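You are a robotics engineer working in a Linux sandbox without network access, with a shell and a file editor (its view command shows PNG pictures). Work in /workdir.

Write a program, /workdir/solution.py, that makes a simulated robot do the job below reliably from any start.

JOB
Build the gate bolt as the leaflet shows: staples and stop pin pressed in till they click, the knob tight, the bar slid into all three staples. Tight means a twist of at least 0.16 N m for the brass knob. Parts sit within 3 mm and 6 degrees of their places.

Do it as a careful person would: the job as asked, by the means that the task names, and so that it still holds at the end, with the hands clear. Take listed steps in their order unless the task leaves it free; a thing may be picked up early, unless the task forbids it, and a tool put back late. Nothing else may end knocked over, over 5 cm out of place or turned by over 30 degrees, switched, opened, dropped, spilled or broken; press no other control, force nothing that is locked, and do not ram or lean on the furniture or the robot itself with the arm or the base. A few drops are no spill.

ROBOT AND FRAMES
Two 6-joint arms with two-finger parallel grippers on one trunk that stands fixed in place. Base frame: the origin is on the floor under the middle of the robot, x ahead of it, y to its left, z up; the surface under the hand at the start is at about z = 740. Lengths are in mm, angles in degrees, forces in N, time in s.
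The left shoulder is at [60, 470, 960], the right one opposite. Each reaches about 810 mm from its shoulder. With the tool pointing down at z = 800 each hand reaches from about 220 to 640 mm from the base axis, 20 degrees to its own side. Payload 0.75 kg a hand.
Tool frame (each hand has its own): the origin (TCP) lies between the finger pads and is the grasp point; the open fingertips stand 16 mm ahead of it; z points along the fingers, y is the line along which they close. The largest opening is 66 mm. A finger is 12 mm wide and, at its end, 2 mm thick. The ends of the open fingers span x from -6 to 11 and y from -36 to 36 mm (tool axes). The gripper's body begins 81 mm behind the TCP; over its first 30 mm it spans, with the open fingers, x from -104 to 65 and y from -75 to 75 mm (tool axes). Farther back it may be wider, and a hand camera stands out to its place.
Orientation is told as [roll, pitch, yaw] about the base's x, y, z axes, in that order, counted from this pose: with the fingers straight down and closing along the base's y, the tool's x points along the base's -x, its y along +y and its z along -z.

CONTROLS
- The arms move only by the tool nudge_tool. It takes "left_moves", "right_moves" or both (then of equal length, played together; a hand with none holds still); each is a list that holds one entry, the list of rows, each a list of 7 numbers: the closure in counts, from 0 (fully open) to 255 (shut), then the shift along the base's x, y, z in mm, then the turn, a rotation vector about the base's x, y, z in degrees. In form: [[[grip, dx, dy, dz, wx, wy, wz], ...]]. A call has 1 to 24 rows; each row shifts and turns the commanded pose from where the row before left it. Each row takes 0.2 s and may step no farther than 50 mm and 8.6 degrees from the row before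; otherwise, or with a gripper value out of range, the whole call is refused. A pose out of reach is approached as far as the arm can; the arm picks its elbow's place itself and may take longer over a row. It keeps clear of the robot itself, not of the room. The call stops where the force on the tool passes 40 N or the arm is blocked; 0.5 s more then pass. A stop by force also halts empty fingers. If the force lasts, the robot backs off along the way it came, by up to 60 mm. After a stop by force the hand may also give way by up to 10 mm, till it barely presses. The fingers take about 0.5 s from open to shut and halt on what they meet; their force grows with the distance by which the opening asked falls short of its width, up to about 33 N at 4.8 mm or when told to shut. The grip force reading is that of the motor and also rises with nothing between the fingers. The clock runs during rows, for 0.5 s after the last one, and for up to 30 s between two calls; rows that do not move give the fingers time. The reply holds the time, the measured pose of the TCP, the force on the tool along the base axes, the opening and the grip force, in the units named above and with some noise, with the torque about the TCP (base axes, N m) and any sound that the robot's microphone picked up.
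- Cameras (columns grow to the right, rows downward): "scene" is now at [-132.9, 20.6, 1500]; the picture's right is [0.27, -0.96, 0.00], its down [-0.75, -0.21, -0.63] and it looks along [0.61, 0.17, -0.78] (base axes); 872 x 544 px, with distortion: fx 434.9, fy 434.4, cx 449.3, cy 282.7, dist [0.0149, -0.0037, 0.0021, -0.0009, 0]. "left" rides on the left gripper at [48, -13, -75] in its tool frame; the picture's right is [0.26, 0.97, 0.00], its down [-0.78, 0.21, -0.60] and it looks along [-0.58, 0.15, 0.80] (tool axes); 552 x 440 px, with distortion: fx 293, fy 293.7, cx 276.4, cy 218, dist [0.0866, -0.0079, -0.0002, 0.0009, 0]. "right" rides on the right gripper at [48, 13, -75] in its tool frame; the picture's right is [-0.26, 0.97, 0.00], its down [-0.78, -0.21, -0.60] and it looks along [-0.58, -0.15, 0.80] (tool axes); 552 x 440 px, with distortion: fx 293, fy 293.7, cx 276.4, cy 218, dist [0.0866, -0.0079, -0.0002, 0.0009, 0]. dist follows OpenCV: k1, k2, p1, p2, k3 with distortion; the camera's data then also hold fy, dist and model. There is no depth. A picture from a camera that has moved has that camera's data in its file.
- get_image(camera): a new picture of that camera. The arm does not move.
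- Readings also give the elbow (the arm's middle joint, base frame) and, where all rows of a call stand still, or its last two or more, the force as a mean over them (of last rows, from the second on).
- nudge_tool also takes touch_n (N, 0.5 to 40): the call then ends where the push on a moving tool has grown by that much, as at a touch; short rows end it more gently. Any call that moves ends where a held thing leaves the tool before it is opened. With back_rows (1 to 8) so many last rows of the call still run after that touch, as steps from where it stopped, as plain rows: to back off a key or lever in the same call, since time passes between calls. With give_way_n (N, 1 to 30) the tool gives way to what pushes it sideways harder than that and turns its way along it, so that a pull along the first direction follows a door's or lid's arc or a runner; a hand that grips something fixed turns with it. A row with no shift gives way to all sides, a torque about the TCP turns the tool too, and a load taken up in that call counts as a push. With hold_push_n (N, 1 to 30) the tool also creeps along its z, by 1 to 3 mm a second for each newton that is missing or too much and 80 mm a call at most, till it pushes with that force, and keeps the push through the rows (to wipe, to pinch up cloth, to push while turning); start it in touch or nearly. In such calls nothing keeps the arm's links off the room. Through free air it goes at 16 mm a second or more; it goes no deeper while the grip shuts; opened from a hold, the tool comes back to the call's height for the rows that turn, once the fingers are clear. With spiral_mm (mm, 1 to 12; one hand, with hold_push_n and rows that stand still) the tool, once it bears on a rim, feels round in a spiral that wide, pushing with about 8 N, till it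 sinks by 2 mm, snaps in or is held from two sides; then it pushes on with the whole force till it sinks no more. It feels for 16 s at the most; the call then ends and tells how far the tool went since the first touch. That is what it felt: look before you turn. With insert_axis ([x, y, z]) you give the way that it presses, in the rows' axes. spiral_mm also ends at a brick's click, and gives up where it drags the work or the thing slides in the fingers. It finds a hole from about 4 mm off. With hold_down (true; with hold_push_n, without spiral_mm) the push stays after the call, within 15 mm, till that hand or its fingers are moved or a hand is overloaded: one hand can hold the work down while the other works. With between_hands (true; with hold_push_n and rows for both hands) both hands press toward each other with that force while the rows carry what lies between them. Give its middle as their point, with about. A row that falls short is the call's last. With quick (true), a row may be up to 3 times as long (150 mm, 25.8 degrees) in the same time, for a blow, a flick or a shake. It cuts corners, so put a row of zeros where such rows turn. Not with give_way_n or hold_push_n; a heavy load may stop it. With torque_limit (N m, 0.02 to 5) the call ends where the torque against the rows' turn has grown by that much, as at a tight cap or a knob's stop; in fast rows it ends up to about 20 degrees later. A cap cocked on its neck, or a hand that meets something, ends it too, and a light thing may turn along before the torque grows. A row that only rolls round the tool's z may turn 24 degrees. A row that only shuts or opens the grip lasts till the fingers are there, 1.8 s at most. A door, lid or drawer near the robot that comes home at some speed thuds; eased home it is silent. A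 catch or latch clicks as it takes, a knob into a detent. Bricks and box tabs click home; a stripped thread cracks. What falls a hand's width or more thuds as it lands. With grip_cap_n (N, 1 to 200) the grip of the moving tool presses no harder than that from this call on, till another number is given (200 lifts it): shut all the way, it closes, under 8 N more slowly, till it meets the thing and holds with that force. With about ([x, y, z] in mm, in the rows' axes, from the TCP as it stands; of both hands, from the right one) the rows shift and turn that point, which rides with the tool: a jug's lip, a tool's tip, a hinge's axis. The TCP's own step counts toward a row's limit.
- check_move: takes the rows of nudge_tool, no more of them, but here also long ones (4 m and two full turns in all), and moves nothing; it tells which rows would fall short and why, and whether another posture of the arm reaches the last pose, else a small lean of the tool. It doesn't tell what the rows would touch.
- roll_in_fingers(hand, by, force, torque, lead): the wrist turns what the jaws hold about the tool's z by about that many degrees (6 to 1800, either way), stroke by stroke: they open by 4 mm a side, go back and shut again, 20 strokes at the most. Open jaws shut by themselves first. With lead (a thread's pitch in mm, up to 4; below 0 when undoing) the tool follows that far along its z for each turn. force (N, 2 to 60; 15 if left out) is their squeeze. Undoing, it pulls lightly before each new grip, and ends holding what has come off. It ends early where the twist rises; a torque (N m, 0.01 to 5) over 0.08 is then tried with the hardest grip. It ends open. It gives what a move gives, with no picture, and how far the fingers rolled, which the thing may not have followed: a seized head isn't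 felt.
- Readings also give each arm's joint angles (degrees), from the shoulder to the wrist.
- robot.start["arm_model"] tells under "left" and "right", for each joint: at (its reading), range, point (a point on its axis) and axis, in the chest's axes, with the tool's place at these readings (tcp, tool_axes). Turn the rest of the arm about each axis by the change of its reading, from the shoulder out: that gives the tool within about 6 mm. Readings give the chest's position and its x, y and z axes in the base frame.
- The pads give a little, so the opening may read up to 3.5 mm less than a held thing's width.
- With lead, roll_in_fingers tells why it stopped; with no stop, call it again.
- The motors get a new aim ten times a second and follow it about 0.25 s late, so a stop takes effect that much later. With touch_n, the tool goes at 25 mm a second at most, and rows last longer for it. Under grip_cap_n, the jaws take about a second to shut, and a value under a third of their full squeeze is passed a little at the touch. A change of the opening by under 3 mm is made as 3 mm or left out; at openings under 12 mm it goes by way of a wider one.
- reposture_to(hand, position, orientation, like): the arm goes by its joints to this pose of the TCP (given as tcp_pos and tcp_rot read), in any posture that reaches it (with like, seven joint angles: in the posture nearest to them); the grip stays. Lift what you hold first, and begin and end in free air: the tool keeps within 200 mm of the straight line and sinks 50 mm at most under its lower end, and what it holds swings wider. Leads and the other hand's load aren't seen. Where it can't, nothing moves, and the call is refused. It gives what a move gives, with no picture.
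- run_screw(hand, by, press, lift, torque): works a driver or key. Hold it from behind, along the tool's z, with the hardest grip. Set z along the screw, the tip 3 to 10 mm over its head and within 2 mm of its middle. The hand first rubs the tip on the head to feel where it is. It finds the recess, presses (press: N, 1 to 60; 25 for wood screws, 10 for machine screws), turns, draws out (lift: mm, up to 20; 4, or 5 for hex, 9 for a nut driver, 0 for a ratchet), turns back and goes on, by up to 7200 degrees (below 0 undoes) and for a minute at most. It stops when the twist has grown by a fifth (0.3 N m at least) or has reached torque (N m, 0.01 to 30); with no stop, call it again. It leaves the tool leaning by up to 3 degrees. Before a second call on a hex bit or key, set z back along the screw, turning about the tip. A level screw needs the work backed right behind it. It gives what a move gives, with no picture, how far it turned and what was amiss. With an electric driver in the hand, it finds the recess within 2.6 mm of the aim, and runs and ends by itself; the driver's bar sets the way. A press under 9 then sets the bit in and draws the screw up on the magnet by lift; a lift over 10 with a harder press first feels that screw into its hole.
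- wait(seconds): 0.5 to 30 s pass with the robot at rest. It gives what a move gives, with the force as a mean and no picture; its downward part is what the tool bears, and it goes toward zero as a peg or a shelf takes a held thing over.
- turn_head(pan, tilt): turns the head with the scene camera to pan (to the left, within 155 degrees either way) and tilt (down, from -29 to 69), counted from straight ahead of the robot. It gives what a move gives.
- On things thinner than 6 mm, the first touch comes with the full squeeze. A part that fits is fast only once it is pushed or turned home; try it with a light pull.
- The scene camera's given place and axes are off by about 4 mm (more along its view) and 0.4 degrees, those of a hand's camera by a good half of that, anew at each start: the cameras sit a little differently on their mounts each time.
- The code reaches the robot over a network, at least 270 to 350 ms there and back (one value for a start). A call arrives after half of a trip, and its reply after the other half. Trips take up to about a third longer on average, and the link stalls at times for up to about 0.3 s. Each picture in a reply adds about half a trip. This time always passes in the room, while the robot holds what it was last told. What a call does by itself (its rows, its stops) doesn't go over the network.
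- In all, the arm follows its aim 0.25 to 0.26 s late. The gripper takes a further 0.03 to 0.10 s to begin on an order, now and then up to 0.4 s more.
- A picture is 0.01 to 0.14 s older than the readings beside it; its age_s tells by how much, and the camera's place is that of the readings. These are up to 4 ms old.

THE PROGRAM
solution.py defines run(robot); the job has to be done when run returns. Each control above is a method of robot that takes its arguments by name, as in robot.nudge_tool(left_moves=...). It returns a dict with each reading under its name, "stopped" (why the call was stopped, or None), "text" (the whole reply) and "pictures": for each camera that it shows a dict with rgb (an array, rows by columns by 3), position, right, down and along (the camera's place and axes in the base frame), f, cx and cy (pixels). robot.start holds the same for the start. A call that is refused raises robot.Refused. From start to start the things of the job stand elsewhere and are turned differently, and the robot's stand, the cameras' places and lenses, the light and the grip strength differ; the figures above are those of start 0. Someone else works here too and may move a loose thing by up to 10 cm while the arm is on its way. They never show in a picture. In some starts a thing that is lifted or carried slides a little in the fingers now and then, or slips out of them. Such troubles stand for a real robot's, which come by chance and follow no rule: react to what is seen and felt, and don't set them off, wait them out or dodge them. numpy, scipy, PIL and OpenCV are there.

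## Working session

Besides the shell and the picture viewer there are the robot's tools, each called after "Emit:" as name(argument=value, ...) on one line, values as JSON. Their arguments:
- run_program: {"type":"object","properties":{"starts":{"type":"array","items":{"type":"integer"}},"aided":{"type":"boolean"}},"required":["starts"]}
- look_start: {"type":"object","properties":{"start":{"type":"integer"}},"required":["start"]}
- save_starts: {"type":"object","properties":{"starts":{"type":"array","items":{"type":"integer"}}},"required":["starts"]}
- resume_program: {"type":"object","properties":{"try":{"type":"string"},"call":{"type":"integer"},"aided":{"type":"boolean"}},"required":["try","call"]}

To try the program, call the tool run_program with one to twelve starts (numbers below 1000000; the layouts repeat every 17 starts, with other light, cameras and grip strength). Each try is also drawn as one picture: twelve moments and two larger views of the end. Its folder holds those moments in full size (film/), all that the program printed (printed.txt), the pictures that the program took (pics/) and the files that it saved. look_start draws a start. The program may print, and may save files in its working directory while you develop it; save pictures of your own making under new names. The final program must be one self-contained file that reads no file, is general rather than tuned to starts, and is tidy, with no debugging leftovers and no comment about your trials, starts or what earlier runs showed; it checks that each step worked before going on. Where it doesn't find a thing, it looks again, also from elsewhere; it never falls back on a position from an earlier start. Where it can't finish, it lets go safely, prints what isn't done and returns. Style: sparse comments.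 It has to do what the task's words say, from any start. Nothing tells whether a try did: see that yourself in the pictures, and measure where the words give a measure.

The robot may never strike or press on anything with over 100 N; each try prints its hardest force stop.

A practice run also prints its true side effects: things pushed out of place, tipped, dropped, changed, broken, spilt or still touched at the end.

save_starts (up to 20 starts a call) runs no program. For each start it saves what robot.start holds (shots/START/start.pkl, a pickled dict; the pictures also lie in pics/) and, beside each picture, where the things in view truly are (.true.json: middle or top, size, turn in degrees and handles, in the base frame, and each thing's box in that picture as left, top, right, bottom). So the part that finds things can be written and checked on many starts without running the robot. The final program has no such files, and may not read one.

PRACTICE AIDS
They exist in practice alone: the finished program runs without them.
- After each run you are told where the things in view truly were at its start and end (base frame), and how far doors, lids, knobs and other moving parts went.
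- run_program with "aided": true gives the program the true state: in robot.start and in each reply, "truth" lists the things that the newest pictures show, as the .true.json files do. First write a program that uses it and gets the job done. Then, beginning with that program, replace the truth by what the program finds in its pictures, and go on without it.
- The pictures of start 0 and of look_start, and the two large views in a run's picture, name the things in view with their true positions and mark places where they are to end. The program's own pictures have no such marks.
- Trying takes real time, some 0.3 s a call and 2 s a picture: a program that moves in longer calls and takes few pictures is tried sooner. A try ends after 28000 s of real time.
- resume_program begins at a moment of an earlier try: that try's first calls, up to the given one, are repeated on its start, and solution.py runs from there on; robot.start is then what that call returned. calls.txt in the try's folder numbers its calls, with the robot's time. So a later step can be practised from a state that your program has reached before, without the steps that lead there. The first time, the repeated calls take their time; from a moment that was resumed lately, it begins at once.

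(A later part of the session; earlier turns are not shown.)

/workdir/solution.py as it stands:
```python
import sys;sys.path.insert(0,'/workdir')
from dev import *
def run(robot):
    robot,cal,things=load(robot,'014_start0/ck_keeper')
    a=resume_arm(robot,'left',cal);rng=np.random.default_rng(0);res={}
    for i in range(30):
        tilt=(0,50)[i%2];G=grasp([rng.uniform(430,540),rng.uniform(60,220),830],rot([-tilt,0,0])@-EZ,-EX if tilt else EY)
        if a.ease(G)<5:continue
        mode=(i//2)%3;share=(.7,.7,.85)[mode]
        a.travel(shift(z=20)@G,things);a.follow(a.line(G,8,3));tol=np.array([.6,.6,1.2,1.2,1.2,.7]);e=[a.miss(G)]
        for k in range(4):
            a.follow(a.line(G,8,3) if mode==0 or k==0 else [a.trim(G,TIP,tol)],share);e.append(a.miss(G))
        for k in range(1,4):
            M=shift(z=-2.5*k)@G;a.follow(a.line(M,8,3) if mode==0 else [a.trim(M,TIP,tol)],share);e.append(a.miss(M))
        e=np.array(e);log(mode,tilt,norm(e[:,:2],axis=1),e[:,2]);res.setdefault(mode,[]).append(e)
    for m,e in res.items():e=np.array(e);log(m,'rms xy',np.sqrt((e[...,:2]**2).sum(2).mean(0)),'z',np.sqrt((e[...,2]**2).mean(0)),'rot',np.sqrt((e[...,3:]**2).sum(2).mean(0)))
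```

```bash
cd /workdir; sort runs/016_start0/log.txt | cut -c1-230
```

```text
0 0 [19.84  5.6   4.25  2.13  0.78  0.72  0.34  2.28] [ 7.26 -5.87  2.66 -6.14  0.94  3.12  0.83  1.37]
0 0 [2.94 1.14 0.67 1.55 1.   1.51 2.18 2.63] [-2.07 -2.66  0.55 -1.24  0.66  0.81 -1.41  0.81]
0 0 [3.83 2.74 1.41 1.12 1.58 0.99 1.27 0.61] [-2.28 -2.44  1.48  1.26 -0.39 -2.39 -0.17  1.9 ]
0 0 [6.3  3.2  0.85 1.34 1.61 1.95 2.46 2.15] [ 2.72 -1.82  2.1  -0.75 -1.64  1.06  0.68 -1.62]
0 50 [1.07 0.34 0.8  1.34 1.69 1.39 0.6  0.53] [ 1.98  1.31  1.56  0.89 -1.37 -2.1   0.6  -0.21]
0 50 [1.43 1.21 0.81 0.08 2.49 1.07 0.58 1.13] [-3.38 -0.38  0.2  -0.59 -0.09  1.44  0.64 -0.42]
0 50 [1.49 0.62 0.64 0.64 0.77 0.44 2.25 1.32] [ 0.25  0.43 -0.13 -0.13  0.22  0.69  1.61 -1.34]
0 50 [1.77 1.49 0.66 0.76 1.02 3.32 1.79 1.56] [-2.33 -0.22  3.61  0.68 -0.15 -0.9  -2.18 -0.32]
0 50 [2.43 1.71 1.23 1.81 0.62 1.17 2.33 1.62] [ 1.34  0.35  0.25  0.33  0.71 -0.99 -2.03  0.08]
0 rms xy [7.23 2.53 1.66 1.34 1.4  1.61 1.73 1.68] z [3.2  2.43 1.81 2.19 0.86 1.7  1.31 1.1 ] rot [0.43 0.32 0.36 0.32 0.41 0.39 0.43 0.41]
1 0 [3.2  2.01 2.23 2.23 0.49 1.33 0.72 1.52] [ 0.15 -1.07  1.32 -1.71 -0.22 -0.19 -0.28  0.49]
1 0 [3.37 2.42 0.39 0.8  1.24 1.29 0.63 0.4 ] [ 0.29 -1.45 -0.08 -0.05  0.33  0.73 -1.62 -1.14]
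1 0 [5.79 1.01 0.67 1.46 3.35 1.64 0.14 0.54] [ 1.6  -3.67  1.55  1.3  -3.25  1.69  0.12 -1.84]
1 0 [9.99 2.02 0.57 0.3  0.84 1.33 1.3  0.49] [ 3.47 -5.03  3.63  1.94  0.36 -0.27 -2.91 -3.67]
1 50 [0.55 0.84 0.89 1.77 0.57 0.27 0.39 0.6 ] [-3.26  0.47  1.64  2.07 -0.65 -1.48 -1.69  1.14]
1 50 [1.05 0.64 0.92 0.47 0.61 0.47 1.15 1.99] [-0.88 -0.56  0.01  0.02  0.13 -1.3   2.44 -0.46]
1 50 [1.98 0.76 2.23 1.42 1.29 1.81 0.87 0.59] [ 1.18  0.9  -1.06 -0.3  -0.35 -0.38 -1.96 -0.25]
1 50 [2.06 1.09 0.67 0.6  1.53 0.41 0.62 0.93] [ 1.53 -0.57 -0.71 -0.61  0.98 -1.18 -0.76  0.57]
1 50 [2.24 0.92 1.56 1.81 1.08 0.24 1.67 1.5 ] [-0.22  0.27  0.5  -0.94  0.39 -0.49 -0.14  0.53]
1 rms xy [4.34 1.44 1.31 1.37 1.47 1.14 0.94 1.09] z [1.82 2.2  1.56 1.25 1.18 1.01 1.65 1.51] rot [0.43 0.31 0.37 0.39 0.5  0.45 0.4  0.43]
2 0 [2.42 1.61 1.08 0.57 2.05 2.16 2.21 0.51] [-2.6  -0.12 -0.05 -0.14 -0.31  0.46  1.71 -0.93]
2 0 [2.88 1.16 0.49 0.77 1.82 1.83 1.92 0.87] [-2.01 -1.65  1.95 -1.36  1.63 -0.81  0.48 -1.45]
2 0 [2.95 1.23 0.73 1.18 0.93 1.23 2.38 1.33] [-2.06 -0.67 -0.8  -1.03  1.25  0.5  -1.1   1.25]
2 0 [3.33 1.9  0.27 0.5  1.31 0.97 0.26 0.69] [-1.91  0.   -0.17 -0.3  -0.44 -0.05  0.18 -0.28]
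2 0 [3.42 0.61 0.72 0.74 1.66 1.41 0.72 1.79] [ 1.82 -1.56 -1.21  0.71 -1.47  1.    0.22  0.1 ]
2 50 [1.5  1.17 1.34 0.9  0.88 0.34 1.92 0.73] [-1.17  0.83 -0.23  1.38 -0.22 -0.34 -0.76 -0.32]
2 50 [1.67 0.52 0.35 1.24 0.93 0.69 0.93 0.49] [-0.4   0.94  0.04 -0.17 -0.31 -0.22  1.6  -1.12]
2 50 [1.77 1.19 0.34 0.05 0.15 0.63 0.54 1.49] [-1.35  1.93  0.88 -0.43 -0.43 -1.18 -0.74  0.33]
2 50 [2.68 1.48 1.37 0.54 0.66 0.69 0.26 0.61] [ 1.08  1.03  0.2   0.79  0.49 -1.47 -1.1   0.22]
2 50 [2.97 2.64 0.6  0.66 0.88 1.05 1.41 0.98] [ 4.82  0.67  0.08  0.07  0.99 -2.09  1.56  0.12]
2 rms xy [2.64 1.47 0.82 0.79 1.25 1.22 1.47 1.04] z [2.23 1.11 0.82 0.79 0.91 1.01 1.09 0.79] rot [0.46 0.37 0.37 0.39 0.38 0.45 0.52 0.37]
```

```bash
cd /workdir && wc -l src/*.py dev.py solution.py && cat src/a_geom.py src/b_shapes.py
```

```text
  142 src/a_geom.py
   65 src/b_shapes.py
  182 src/c_vision.py
   81 src/d_calib.py
  175 src/e_arm.py
   48 src/f_room.py
   71 dev.py
   16 solution.py
  780 total
import collections
import copy
import itertools
import math

import cv2
import numpy as np
from numpy.linalg import inv, norm, solve
from scipy.spatial.transform import Rotation

RAD = np.pi / 180
EX, EY, EZ = np.eye(3)
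TABLE = 740.0


# Poses are 4x4 matrices; lengths in mm, angles in degrees.

def rot(v):
    return cv2.Rodrigues(np.asarray(v, float) * RAD)[0]


def rotvec(R):
    s = np.array([R[2, 1] - R[1, 2], R[0, 2] - R[2, 0], R[1, 0] - R[0, 1]]) / 2
    c, n = (R[0, 0] + R[1, 1] + R[2, 2] - 1) / 2, norm(s)
    if c < -0.99:
        return Rotation.from_matrix(R[:3, :3]).as_rotvec() / RAD
    return s * (np.arctan2(n, c) / n if n > 1e-12 else 1) / RAD


def pose(p=(0, 0, 0), r=(0, 0, 0)):
    M = np.eye(4)
    M[:3, :3] = r if np.ndim(r) == 2 else rot(r)
    M[:3, 3] = p
    return M


def turn(x=0, y=0, z=0):
    return pose(r=(x, y, z))


def shift(x=0, y=0, z=0):
    return pose((x, y, z))


def twist(x):
    return pose(x[:3], x[3:])


def untwist(M):
    return np.r_[M[:3, 3], rotvec(M)]


def apply(M, X):
    return np.asarray(X, float) @ M[:3, :3].T + M[:3, 3]


def skew(v):
    return np.array([[0, -v[2], v[1]], [v[2], 0, -v[0]], [-v[1], v[0], 0]])


def adjoint(M):
    A = np.zeros((6, 6))
    A[:3, :3] = A[3:, 3:] = M[:3, :3]
    A[:3, 3:] = skew(M[:3, 3]) @ M[:3, :3] * RAD
    return A


def heading(v):
    return np.arctan2(v[1], v[0]) / RAD


def wrap(a, period=360):
    return (a + period / 2) % period - period / 2


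def angle(a, b):
    return np.arccos(np.clip(a @ b / norm(a) / norm(b), -1, 1)) / RAD


def gap(A, B):
    return norm(A[:3, 3] - B[:3, 3]), norm(rotvec(A[:3, :3].T @ B[:3, :3]))


def between(A, B, t):
    return pose(A[:3, 3] + t * (B[:3, 3] - A[:3, 3]), rot(t * rotvec(B[:3, :3] @ A[:3, :3].T)) @ A[:3, :3])


SIDE = {'left': -1, 'right': 1}
DOWN = turn(y=180)
UPPER, FORE, HAND = np.hypot(60, 300), 300.0, 199.7
CRANK = np.arctan2(60, 300) / RAD
FLANGE = pose((HAND, 0, 0), (0, 90, 0))
MOUNT = {'left': twist([47.7, -12.6, -75.25, -31.15, -23.99, 72.42]),
         'right': twist([47.7, 12.6, -75.25, -25.68, -33.36, 100.8])}


def shoulder(hand):
    return np.array([60, -470.0 * SIDE[hand], 960])


def forward(hand, q):
    """The tool's pose, and the point and axis of each joint."""
    s = SIDE[hand]
    M, points, axes = np.eye(4), [], []
    links = (shoulder(hand), (0, 0, 0), (60, 0, 300), (FORE, 0, 0), (0, 0, 0), (0, 0, 0))
    for link, axis, a in zip(links, (s * EZ, EY, EY, s * EX, EY, s * EX), q - np.array([0, 0, 90, 0, 0, 0])):
        M = M @ pose(link, axis * a)
        points.append(M[:3, 3])
        axes.append(M[:3, :3] @ axis)
    return M @ FLANGE, np.array(points), np.array(axes)


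def jacobian(hand, q):
    M, points, axes = forward(hand, q)
    return np.c_[np.cross(axes, M[:3, 3] - points) * RAD, axes].T


def inverse(hand, M):
    s = SIDE[hand]
    (xx, yx, zx, px), (xy, yy, zy, py), (xz, yz, zz, pz) = M[:3].tolist()
    wx, wy, wz = px - HAND * zx - 60, py - HAND * zy + 470 * s, pz - HAND * zz - 960
    d = math.hypot(wx, wy, wz)
    if not 60 < d < UPPER + FORE:
        return None
    waist = math.atan2(wy, wx)
    lift = math.asin(wz / d) + math.acos((UPPER ** 2 + d * d - FORE ** 2) / (2 * UPPER * d))
    elbow = math.pi - math.acos((UPPER ** 2 + FORE ** 2 - d * d) / (2 * UPPER * FORE))
    cw, sw, cp, sp = math.cos(waist), math.sin(waist), math.cos(elbow - lift), math.sin(elbow - lift)
    along = lambda x, y, z: cp * (cw * x + sw * y) - sp * z
    roll = math.atan2(cw * zy - sw * zx, -sp * (cw * zx + sw * zy) - cp * zz)
    return np.array([s * waist, (90 - CRANK) * RAD - lift, elbow + CRANK * RAD, s * roll,
                     math.acos(max(-1, min(1, along(zx, zy, zz)))), s * math.atan2(along(yx, yy, yz), -along(xx, xy, xz))]) / RAD


def joints_at(hand, M, q):
    """The joint angles near q that give the pose M."""
    scale = np.array([1, 1, 1, 3, 3, 3])
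    for _ in range(3):
        A, J = forward(hand, q)[0], jacobian(hand, q) * scale[:, None]
        miss = np.r_[M[:3, 3] - A[:3, 3], rotvec(M[:3, :3] @ A[:3, :3].T)] * scale
        q = q + solve(J.T @ J + 0.01 * np.eye(6), J.T @ miss)
    return q


# A shape is a list of convex pieces: (corner points, material).

def box(x0, x1, y0, y1, z0, z1):
    return np.array(list(itertools.product((x0, x1), (y0, y1), (z0, z1))), float)


def lathe(x, y, profile, n=16):
    a = np.arange(n) * 2 * np.pi / n
    return np.array([[x + r * np.cos(t), y + r * np.sin(t), z] for r, z in profile for t in a])


def placed(shape, M):
    return [(apply(M, X), material) for X, material in shape]


def plate(half, peg_x, leg_xs):
    slab = np.concatenate([lathe(x, y, [(5, 0), (5, 5)]) for x in (5 - half, half - 5) for y in (-22, 22)])
    return ([(slab, 'metal')] + [(lathe(x, y, [(3.35, 5)]), 'hole') for x in (-peg_x, peg_x) for y in (-PEG_Y, PEG_Y)]
            + [(lathe(x, y, [(3.1, 5)]), 'hole') for x in leg_xs for y in (-LEG_Y, LEG_Y)])


BOARD_H = 28.0
PIN_X, STAPLE_X, LEG_Y = -125.0, (-55.0, 35.0, 102.0), 12.6
PEG_X, PEG_Y = (-73.0, 53.0, 85.0, 119.0), 19.0
BOARD = ([(box(-150, 150, -58, 58, -26.8, 0), 'wood'), (lathe(PIN_X, 0, [(3.1, 0)]), 'hole')]
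         + [(lathe(x, y, [(2.62, 0)]), 'hole') for x in STAPLE_X for y in (-LEG_Y, LEG_Y)]
         + [(lathe(x, y, [(3, 0), (3, 4.7), (1.3, 8.6)]), 'metal') for x in PEG_X for y in (-PEG_Y, PEG_Y)])
BACK, KEEPER = plate(75, 63, (-45, 45)), plate(26, 17, (0,))
BORE_X = -18.0
BAR = [(np.r_[box(-95, 87, -9, 9, 6, 6), box(95, 95, -5.5, 5.5, 3.2, 3.2)], 'steel'), (lathe(BORE_X, 0, [(3.8, 6)]), 'hole')]
STAPLE = ([(np.r_[box(-7, 7, -16, 16, 13.2, 15.4), box(-7, 7, -12, 12, 18.2, 18.2)], 'metal')]
          + [(box(-7, 7, 10 * s, 16 * s, 0, 13.2), 'metal') for s in (1, -1)]
          + [(lathe(0, y, [(2.33, 0), (2.33, -13.6), (1.2, -16)]), 'metal') for y in (-LEG_Y, LEG_Y)])
KNOB = [(lathe(0, 0, [(3.5, 32.6), (9.2, 30.9), (13.4, 25.9), (13.4, 16.2), (5.6, 10)], 24), 'brass'),
        (lathe(0, 0, [(5.6, 10), (5.6, 5)]), 'brass'), (lathe(0, 0, [(5.6, 5), (7.8, 2.3), (7.8, 0)]), 'brass'),
        (lathe(0, 0, [(2.85, 0), (2.85, -7)]), 'metal')]
PIN = [(lathe(0, 0, [(5, 22), (8, 18.5), (8, 0)]), 'metal'), (lathe(0, 0, [(2.85, 0), (2.85, -9.5), (1.4, -12)]), 'metal')]
REST = ([(box(-108, 108, y - 6, y + 6, 0, 14), 'wood') for y in (-56, -15, 15, 56)]
        + [(box(x - 8, x + 8, -56, 56, 0, 5), 'wood') for x in (-60, 60)])
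RACK = ([(box(-120, 120, -28, 28, 0, 24), 'wood'), (lathe(50, 0, [(3.9, 24)]), 'hole'), (lathe(98, 0, [(5, 24)]), 'hole')]
        + [(lathe(x, y, [(3.55, 24)]), 'hole') for x in (-95, -45, 5) for y in (-LEG_Y, LEG_Y)])

# The gripper, in the tool's frame. TIP lies between the ends of the fingers.
TIP = np.array([3.5, 0, 16.2])
BLADE = np.r_[box(-1.4, 8.4, -0.1, 2, 16.2, 16.2), box(-24.7, -24.7, 6.4, 27.6, -48, -48), box(20, 20, 7.2, 27.6, -42, -42)]
KNUCKLE = np.r_[lathe(17.3, -50.5, [(10.9, 8.2), (10.9, 25.5)])[:, [0, 2, 1]], box(-28, 20, 7, 25.5, -70, -48)]


def fingers(opening, pieces=(BLADE, KNUCKLE)):
    return [(X * [1, s, 1] + [0, s * opening / 2, 0], 'metal') for s in (1, -1) for X in pieces]


def lattice(x0, x1, y0, y1, z0, z1, step=16):
    axes = [np.linspace(a, b, int(np.ceil((b - a) / step)) + 1) for a, b in ((x0, x1), (y0, y1), (z0, z1))]
    X = np.array(list(itertools.product(*axes)))
    return X[((X == X.min(0)) | (X == X.max(0))).any(1)]


BODY = np.concatenate([lattice(-24, 24, -75, 75, -100, -72), lattice(-38, 32, -36, 36, -140, -84, 24), lattice(-34, 34, -34, 34, -240, -150, 34)]
                      + [lattice(x, x, -27, 27, z, z) for x, z in ((38, -78), (52, -70), (65, -82), (52, -95), (-55, -100),
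                                                                   (-70, -92), (-85, -84), (-104, -96), (-104, -112), (-80, -135))])
FINGER = np.concatenate([BLADE[[0, 2, 4, 6]] + (BLADE[[8, 10, 16, 18]] - BLADE[[0, 2, 4, 6]]) * t for t in (0, 0.08, 0.17, 0.3, 0.45, 0.6, 0.8, 1)]
                        + [box(-27, 28, 8, 26, -56, -56)])
```

```bash
cd /workdir && cat src/c_vision.py src/d_calib.py
```

```text
UNMIX = inv(np.array([[-0.14, 0.33], [-0.17, -0.42]]))


class View:
    """A picture, its material maps and its camera. `eye` is the camera's pose in the frame that fits refer to."""

    def __init__(self, picture):
        self.rgb = picture['rgb']
        u, _, vt = np.linalg.svd(np.array([picture['right'], picture['down'], picture['along']], float).T)
        self.told = self.eye = pose(picture['position'], u @ vt)
        self.K = np.array([[picture['f'], 0, picture['cx']], [0, picture.get('fy', picture['f']), picture['cy']], [0, 0, 1]])
        self.dist = np.array(picture.get('dist', np.zeros(5)), float)
        self.size = self.rgb.shape[:2]
        self.hidden = np.zeros(self.size, np.uint8)
        image = cv2.GaussianBlur(self.rgb.astype(np.float32), (0, 0), 0.8)
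        level = image.mean(2)
        dark, dim = np.percentile(level[::3, ::3], (2, 18))
        grey = image[level <= dim][::5]
        self.image = (image / np.median(grey / (grey.mean(1, keepdims=True) + 1e-3), 0)).astype(np.float32)
        log = np.log(np.maximum(self.image - 0.55 * dark, 0.2 * dark + 1))
        red, blue, light = log[..., 0] - log[..., 1], log[..., 2] - log[..., 1], log.mean(2)
        green = np.clip(UNMIX[0, 0] * red + UNMIX[0, 1] * blue, 0, 1.2)
        wood = np.clip(UNMIX[1, 0] * red + UNMIX[1, 1] * blue, 0, 1.2)
        metal = np.clip(1 - green - wood, 0, 1)
        maps = {'green': green, 'wood': np.minimum(wood, 1), 'steel': metal, 'metal': metal - 0.6 * light,
                'hole': 0.4 * metal - 1.2 * light, 'brass': np.clip(-blue - 0.3, 0, 0.6) * 1.6, 'light': light}
        self.maps = {name: m.astype(np.float32) for name, m in maps.items()}

    def seen_from(self, eye):
        view = copy.copy(self)
        view.eye = eye
        return view

    def pixels(self, X):
        x, y = X[..., 0] / X[..., 2], X[..., 1] / X[..., 2]
        k1, k2, p1, p2, k3 = self.dist
        r = np.minimum(x * x + y * y, 3)
        f = 1 + r * (k1 + r * (k2 + r * k3))
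        return np.stack([(x * f + 2 * p1 * x * y + p2 * (r + 2 * x * x)) * self.K[0, 0] + self.K[0, 2],
                         (y * f + 2 * p2 * x * y + p1 * (r + 2 * y * y)) * self.K[1, 1] + self.K[1, 2]], -1)

    def project(self, X):
        return self.pixels(apply(inv(self.eye), X))

    def on_level(self, uv, z):
        n = cv2.undistortPoints(np.array(uv, float).reshape(-1, 1, 2), self.K, self.dist)[:, 0]
        rays = np.c_[n, np.ones(len(n))] @ self.eye[:3, :3].T
        return self.eye[:3, 3] + rays * ((z - self.eye[2, 3]) / rays[:, 2])[:, None]

    def rim(self, X, spacing=3.0):
        """Points along the outline of a convex piece: in the camera's frame, as pixels, and their outward normals."""
        X = apply(inv(self.eye), X)
        front = X[:, 2] >= 12
        if not front.any():
            return None
        if not front.all():
            a, b = X[front][:, None], X[~front][None]
            X = np.r_[X[front], (a + (b - a) * ((a[..., 2] - 12) / (a[..., 2] - b[..., 2]))[..., None]).reshape(-1, 3)]
        flat = X[:, :2] / X[:, 2:]
        hull = cv2.convexHull(flat.astype(np.float32), returnPoints=False)[:, 0]
        if len(hull) < 3:
            return None
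        after = np.r_[hull[1:], hull[0]]
        length = norm(flat[after] - flat[hull], axis=1) * self.K[0, 0] + 1e-9
        ends = np.r_[0, np.cumsum(length)]
        count = int(np.clip(ends[-1] / spacing, 10, 900))
        along = (np.arange(count) + 0.5) * ends[-1] / count
        i = np.searchsorted(ends, along) - 1
        a, b, t = X[hull[i]], X[after[i]], (along - ends[i]) / length[i]
        t = t * a[:, 2] / (t * a[:, 2] + (1 - t) * b[:, 2])
        points = a + (b - a) * t[:, None]
        uv = self.pixels(points)
        tangent = self.pixels(points + 0.002 * (b - a)) - uv
        tangent /= norm(tangent, axis=1, keepdims=True) + 1e-12
        return points, uv, tangent[:, ::-1] * [1, -1]

    def mask(self, shape, grow=0):
        mask = np.zeros(self.size, np.uint8)
        for X, _ in shape:
            rim = self.rim(X, 2.0)
            if rim:
                paint(mask, rim[1])
        return cv2.dilate(mask, np.ones((2 * grow + 1,) * 2, np.uint8)) if grow else mask

    def without(self, shape, grow=2):
        view = copy.copy(self)
        view.hidden = self.hidden | self.mask(shape, grow)
        return view

    def outline(self, shape):
        """The points of a shape's outline that can show as edges, and the piece that each belongs to."""
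        rims = [(k, m, self.rim(X, 6.0 if m == 'wood' else 3.0)) for k, (X, m) in enumerate(shape)]
        rims = [r for r in rims if r[2]]
        masks = {}
        for _, material, rim in rims:
            paint(masks.setdefault(material, np.zeros(self.size, np.uint8)), rim[1])
        found = [(np.zeros((0, 3)), np.zeros((0, 2)), np.zeros((0, 2)), np.zeros(0, int))]
        for k, material, (points, uv, normal) in rims:
            outside = uv + 2 * normal
            bad = covered(masks[material], outside) | covered(self.hidden, uv) | covered(self.hidden, outside)
            bad |= norm(points[:, :2], axis=1) > 1.25 * points[:, 2]
            if 'wood' in masks and 'metal' in masks and material != 'metal':
                bad |= covered(masks['metal'], uv)
            found.append((points[~bad], uv[~bad], normal[~bad], np.full((~bad).sum(), k)))
        return [np.concatenate(column) for column in zip(*found)]

    def edges(self, materials, uv, normal, reach):
        """How far along its normal each outline point finds its edge, and how strong that is."""
        step = 0.5 if reach < 8 else 1.0
        half = int(round(1.5 / step))
        pad = half + int(3 / step)
        along = np.arange(-int(reach / step) - pad, int(reach / step) + pad + 1) * step
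        grid = uv[:, None] + normal[:, None] * along[:, None]
        profile = np.zeros(grid.shape[:2], np.float32)
        for material in set(materials):
            profile[materials == material] = sample(self.maps[material], grid[materials == material])
        drop = profile[:, pad - half:-pad - half] - profile[:, pad + half:-pad + half]
        best = np.argmax(np.minimum(drop, 0.5 + 0.2 * drop) * np.exp(-0.5 * (along[pad:-pad] / reach) ** 2), 1)
        rows = np.arange(len(best))
        strength, best = drop[rows, best], best + pad
        if step == 1:
            return along[best], strength
        colour = sample(self.image, grid)[rows[:, None], best[:, None] + np.arange(-6, 7)]
        change = colour[:, 9:12].mean(1) - colour[:, 1:4].mean(1)
        slope = np.einsum('nkc,nc->nk', colour[:, 2:] - colour[:, :-2], change)
        k = np.argmax(slope[:, 1:-1] * np.exp(-0.5 * (np.arange(-4, 5) / 5) ** 2), 1) + 1
        a, b, c = slope[rows, k - 1], slope[rows, k], slope[rows, k + 1]
        return along[best] + step * (k - 5 + np.clip(0.5 * (a - c) / np.minimum(a - 2 * b + c, -1e-6), -1, 1)), strength


def sample(image, uv):
    uv = uv.astype(np.float32)
    return cv2.remap(image, uv[..., 0], uv[..., 1], cv2.INTER_LINEAR, borderMode=cv2.BORDER_REPLICATE)


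def paint(mask, uv):
    cv2.fillPoly(mask, [np.round(np.clip(uv, -3000, 3000) * 8).astype(np.int32)], 1, shift=3)


def covered(mask, uv):
    height, width = mask.shape
    u, v = np.round(uv).astype(int).T
    return (u < 2) | (u > width - 3) | (v < 2) | (v > height - 3) | (mask[v.clip(0, height - 1), u.clip(0, width - 1)] > 0)


def nudged(M, x):
    return pose(M[:3, 3] + x[:3], rot(x[3:]) @ M[:3, :3])


Fit = collections.namedtuple('Fit', 'pose score count weight detail')
WIDE, NEAR, FINE = (30, 20, 12, 7, 5, 3, 2), (12, 7, 5, 3, 2), (5, 3, 2)


def fit(views, shape, guess, spread, reaches=NEAR, start=None):
    """Aligns a shape's outline with the edges in the views. `spread` is the doubt about the guess: shifts, then turns."""
    M = guess if start is None else start
    prior = np.diag(1 / np.square(spread)) if np.ndim(spread) == 1 else inv(spread)
    materials = np.array([material for _, material in shape])
    for reach in reaches:
        rows = []
        for view in views:
            points, uv, normal, piece = view.outline(placed(shape, M))
            if len(points):
                pull = np.stack([((view.pixels(points + 0.01 * e) - uv) * normal).sum(1) * 100 for e in np.eye(3)], 1)
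                pull = pull @ view.eye[:3, :3].T
                lever = apply(view.eye, points) - M[:3, 3]
                rows.append((np.c_[pull, np.cross(lever, pull) * RAD], *view.edges(materials[piece], uv, normal, reach), piece, points))
        if sum(len(row[1]) for row in rows) < 8:
            return Fit(M, 0.0, 0, np.zeros((6, 6)), None)
        J, offset, strength, piece, points = [np.concatenate(column) for column in zip(*rows)]
        trust = np.clip((strength - 0.08) / 0.25, 0, 1)
        moved, x = np.r_[M[:3, 3] - guess[:3, 3], rotvec(M[:3, :3] @ guess[:3, :3].T)], np.zeros(6)
        for scale in np.maximum(reach * np.array([1.5, 1, 0.6, 0.4, 0.4]), 0.8):
            w = trust / (1 + ((offset - J @ x) / scale) ** 2) ** 2 / max(scale, 1.5) ** 2
            weight = (J.T * w) @ J
            x = solve(weight + prior, (J.T * w) @ offset - prior @ moved)
        M = nudged(M, x)
    miss = offset - J @ x
    return Fit(M, float(np.mean(trust * (abs(miss) < 1.2))), len(miss), weight,
               dict(J=J, miss=miss, w=w, piece=piece, points=points, good=trust * (abs(miss) < 1.2)))


ARM_DOUBT = np.array([1.5, 0.6, 0.7, 4, 2, 2.5] + [2, 2, 2.5, 0.3, 0.3, 0.3] + [3, 3, 3, 0.3, 0.3, 0.4])
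HEAD_DOUBT = np.array([4, 4, 8, 0.5, 0.5, 0.5])
ON_TABLE = np.array([60, 60, 0.3, 0.05, 0.05, 20])
SIGHT_NOISE = np.diag([0.35, 0.35, 0.35, 0.08, 0.08, 0.08]) ** 2


class Calibration:
    """Joint zeros, camera mounts and arm bases, estimated together from all sightings of things that lie still."""

    def __init__(self):
        self.where = {'left': slice(0, 18), 'right': slice(18, 36), 'scene': slice(36, 42)}
        self.doubt = np.r_[ARM_DOUBT, ARM_DOUBT, HEAD_DOUBT]
        self.x = np.zeros(42)
        self.cov = np.diag(self.doubt ** 2)
        self.marks, self.sightings = [], []
        self.place_bases()

    def of(self, camera):
        return self.x[self.where[camera]]

    def place_bases(self):
        self.base = {hand: pose(shoulder(hand)) @ twist(self.of(hand)[12:]) @ pose(-shoulder(hand)) for hand in SIDE}
        self.unbase = {hand: inv(M) for hand, M in self.base.items()}

    def mount(self, hand):
        return MOUNT[hand] @ twist(self.of(hand)[6:12])

    def eye(self, camera, state):
        """The camera's true pose for its joint angles or told pose, and how that twists with the calibration."""
        if camera == 'scene':
            E = state @ twist(self.of(camera))
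            return E, adjoint(E)
        M, points, axes = forward(camera, state + self.of(camera)[:6])
        E = self.base[camera] @ M @ self.mount(camera)
        return E, np.c_[np.c_[np.cross(points, axes) * RAD, axes].T, adjoint(E), adjoint(pose(shoulder(camera)))]

    def new_mark(self, M):
        self.marks.append(M)
        self.x = np.r_[self.x, np.zeros(6)]
        self.doubt = np.r_[self.doubt, ON_TABLE]
        self.cov = np.block([[self.cov, np.zeros((len(self.cov), 6))], [np.zeros((6, len(self.cov))), np.diag(ON_TABLE ** 2)]])
        return len(self.marks) - 1

    def mark(self, k):
        return self.marks[k] @ twist(self.x[42 + 6 * k:48 + 6 * k])

    def link(self, camera, state, k):
        E, J = self.eye(camera, state)
        M = self.mark(k)
        row = np.zeros((6, len(self.x)))
        row[:, self.where[camera]] = -adjoint(inv(M)) @ J
        row[:, 42 + 6 * k:48 + 6 * k] = np.eye(6)
        return inv(E) @ M, row

    def expect(self, view, k):
        """The covariance of where mark k appears in this view, as shifts and turns along the room's axes."""
        row = self.link(view.camera, view.state, k)[1]
        A = adjoint(pose(r=self.mark(k)[:3, :3]))
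        return A @ (row @ self.cov @ row.T + SIGHT_NOISE) @ A.T

    def add(self, view, k, found):
        A = adjoint(pose(r=found.pose[:3, :3]))
        noise = inv(A.T @ found.weight @ A + 1e-6 * np.eye(6)) + SIGHT_NOISE
        self.sightings.append((view.camera, view.state, k, inv(view.eye) @ found.pose, inv(noise)))
        self.update()

    def update(self):
        for round_ in range(4):
            H = np.diag(1 / self.doubt ** 2)
            g = H @ self.x
            for camera, state, k, seen, weight in self.sightings:
                expected, row = self.link(camera, state, k)
                miss = untwist(inv(seen) @ expected)
                w = weight / (1 + miss @ weight @ miss / 25 if round_ > 1 else 1)
                H += row.T @ w @ row
                g += row.T @ w @ miss
            self.cov = inv(H)
            self.x = self.x - self.cov @ g
            self.place_bases()
```

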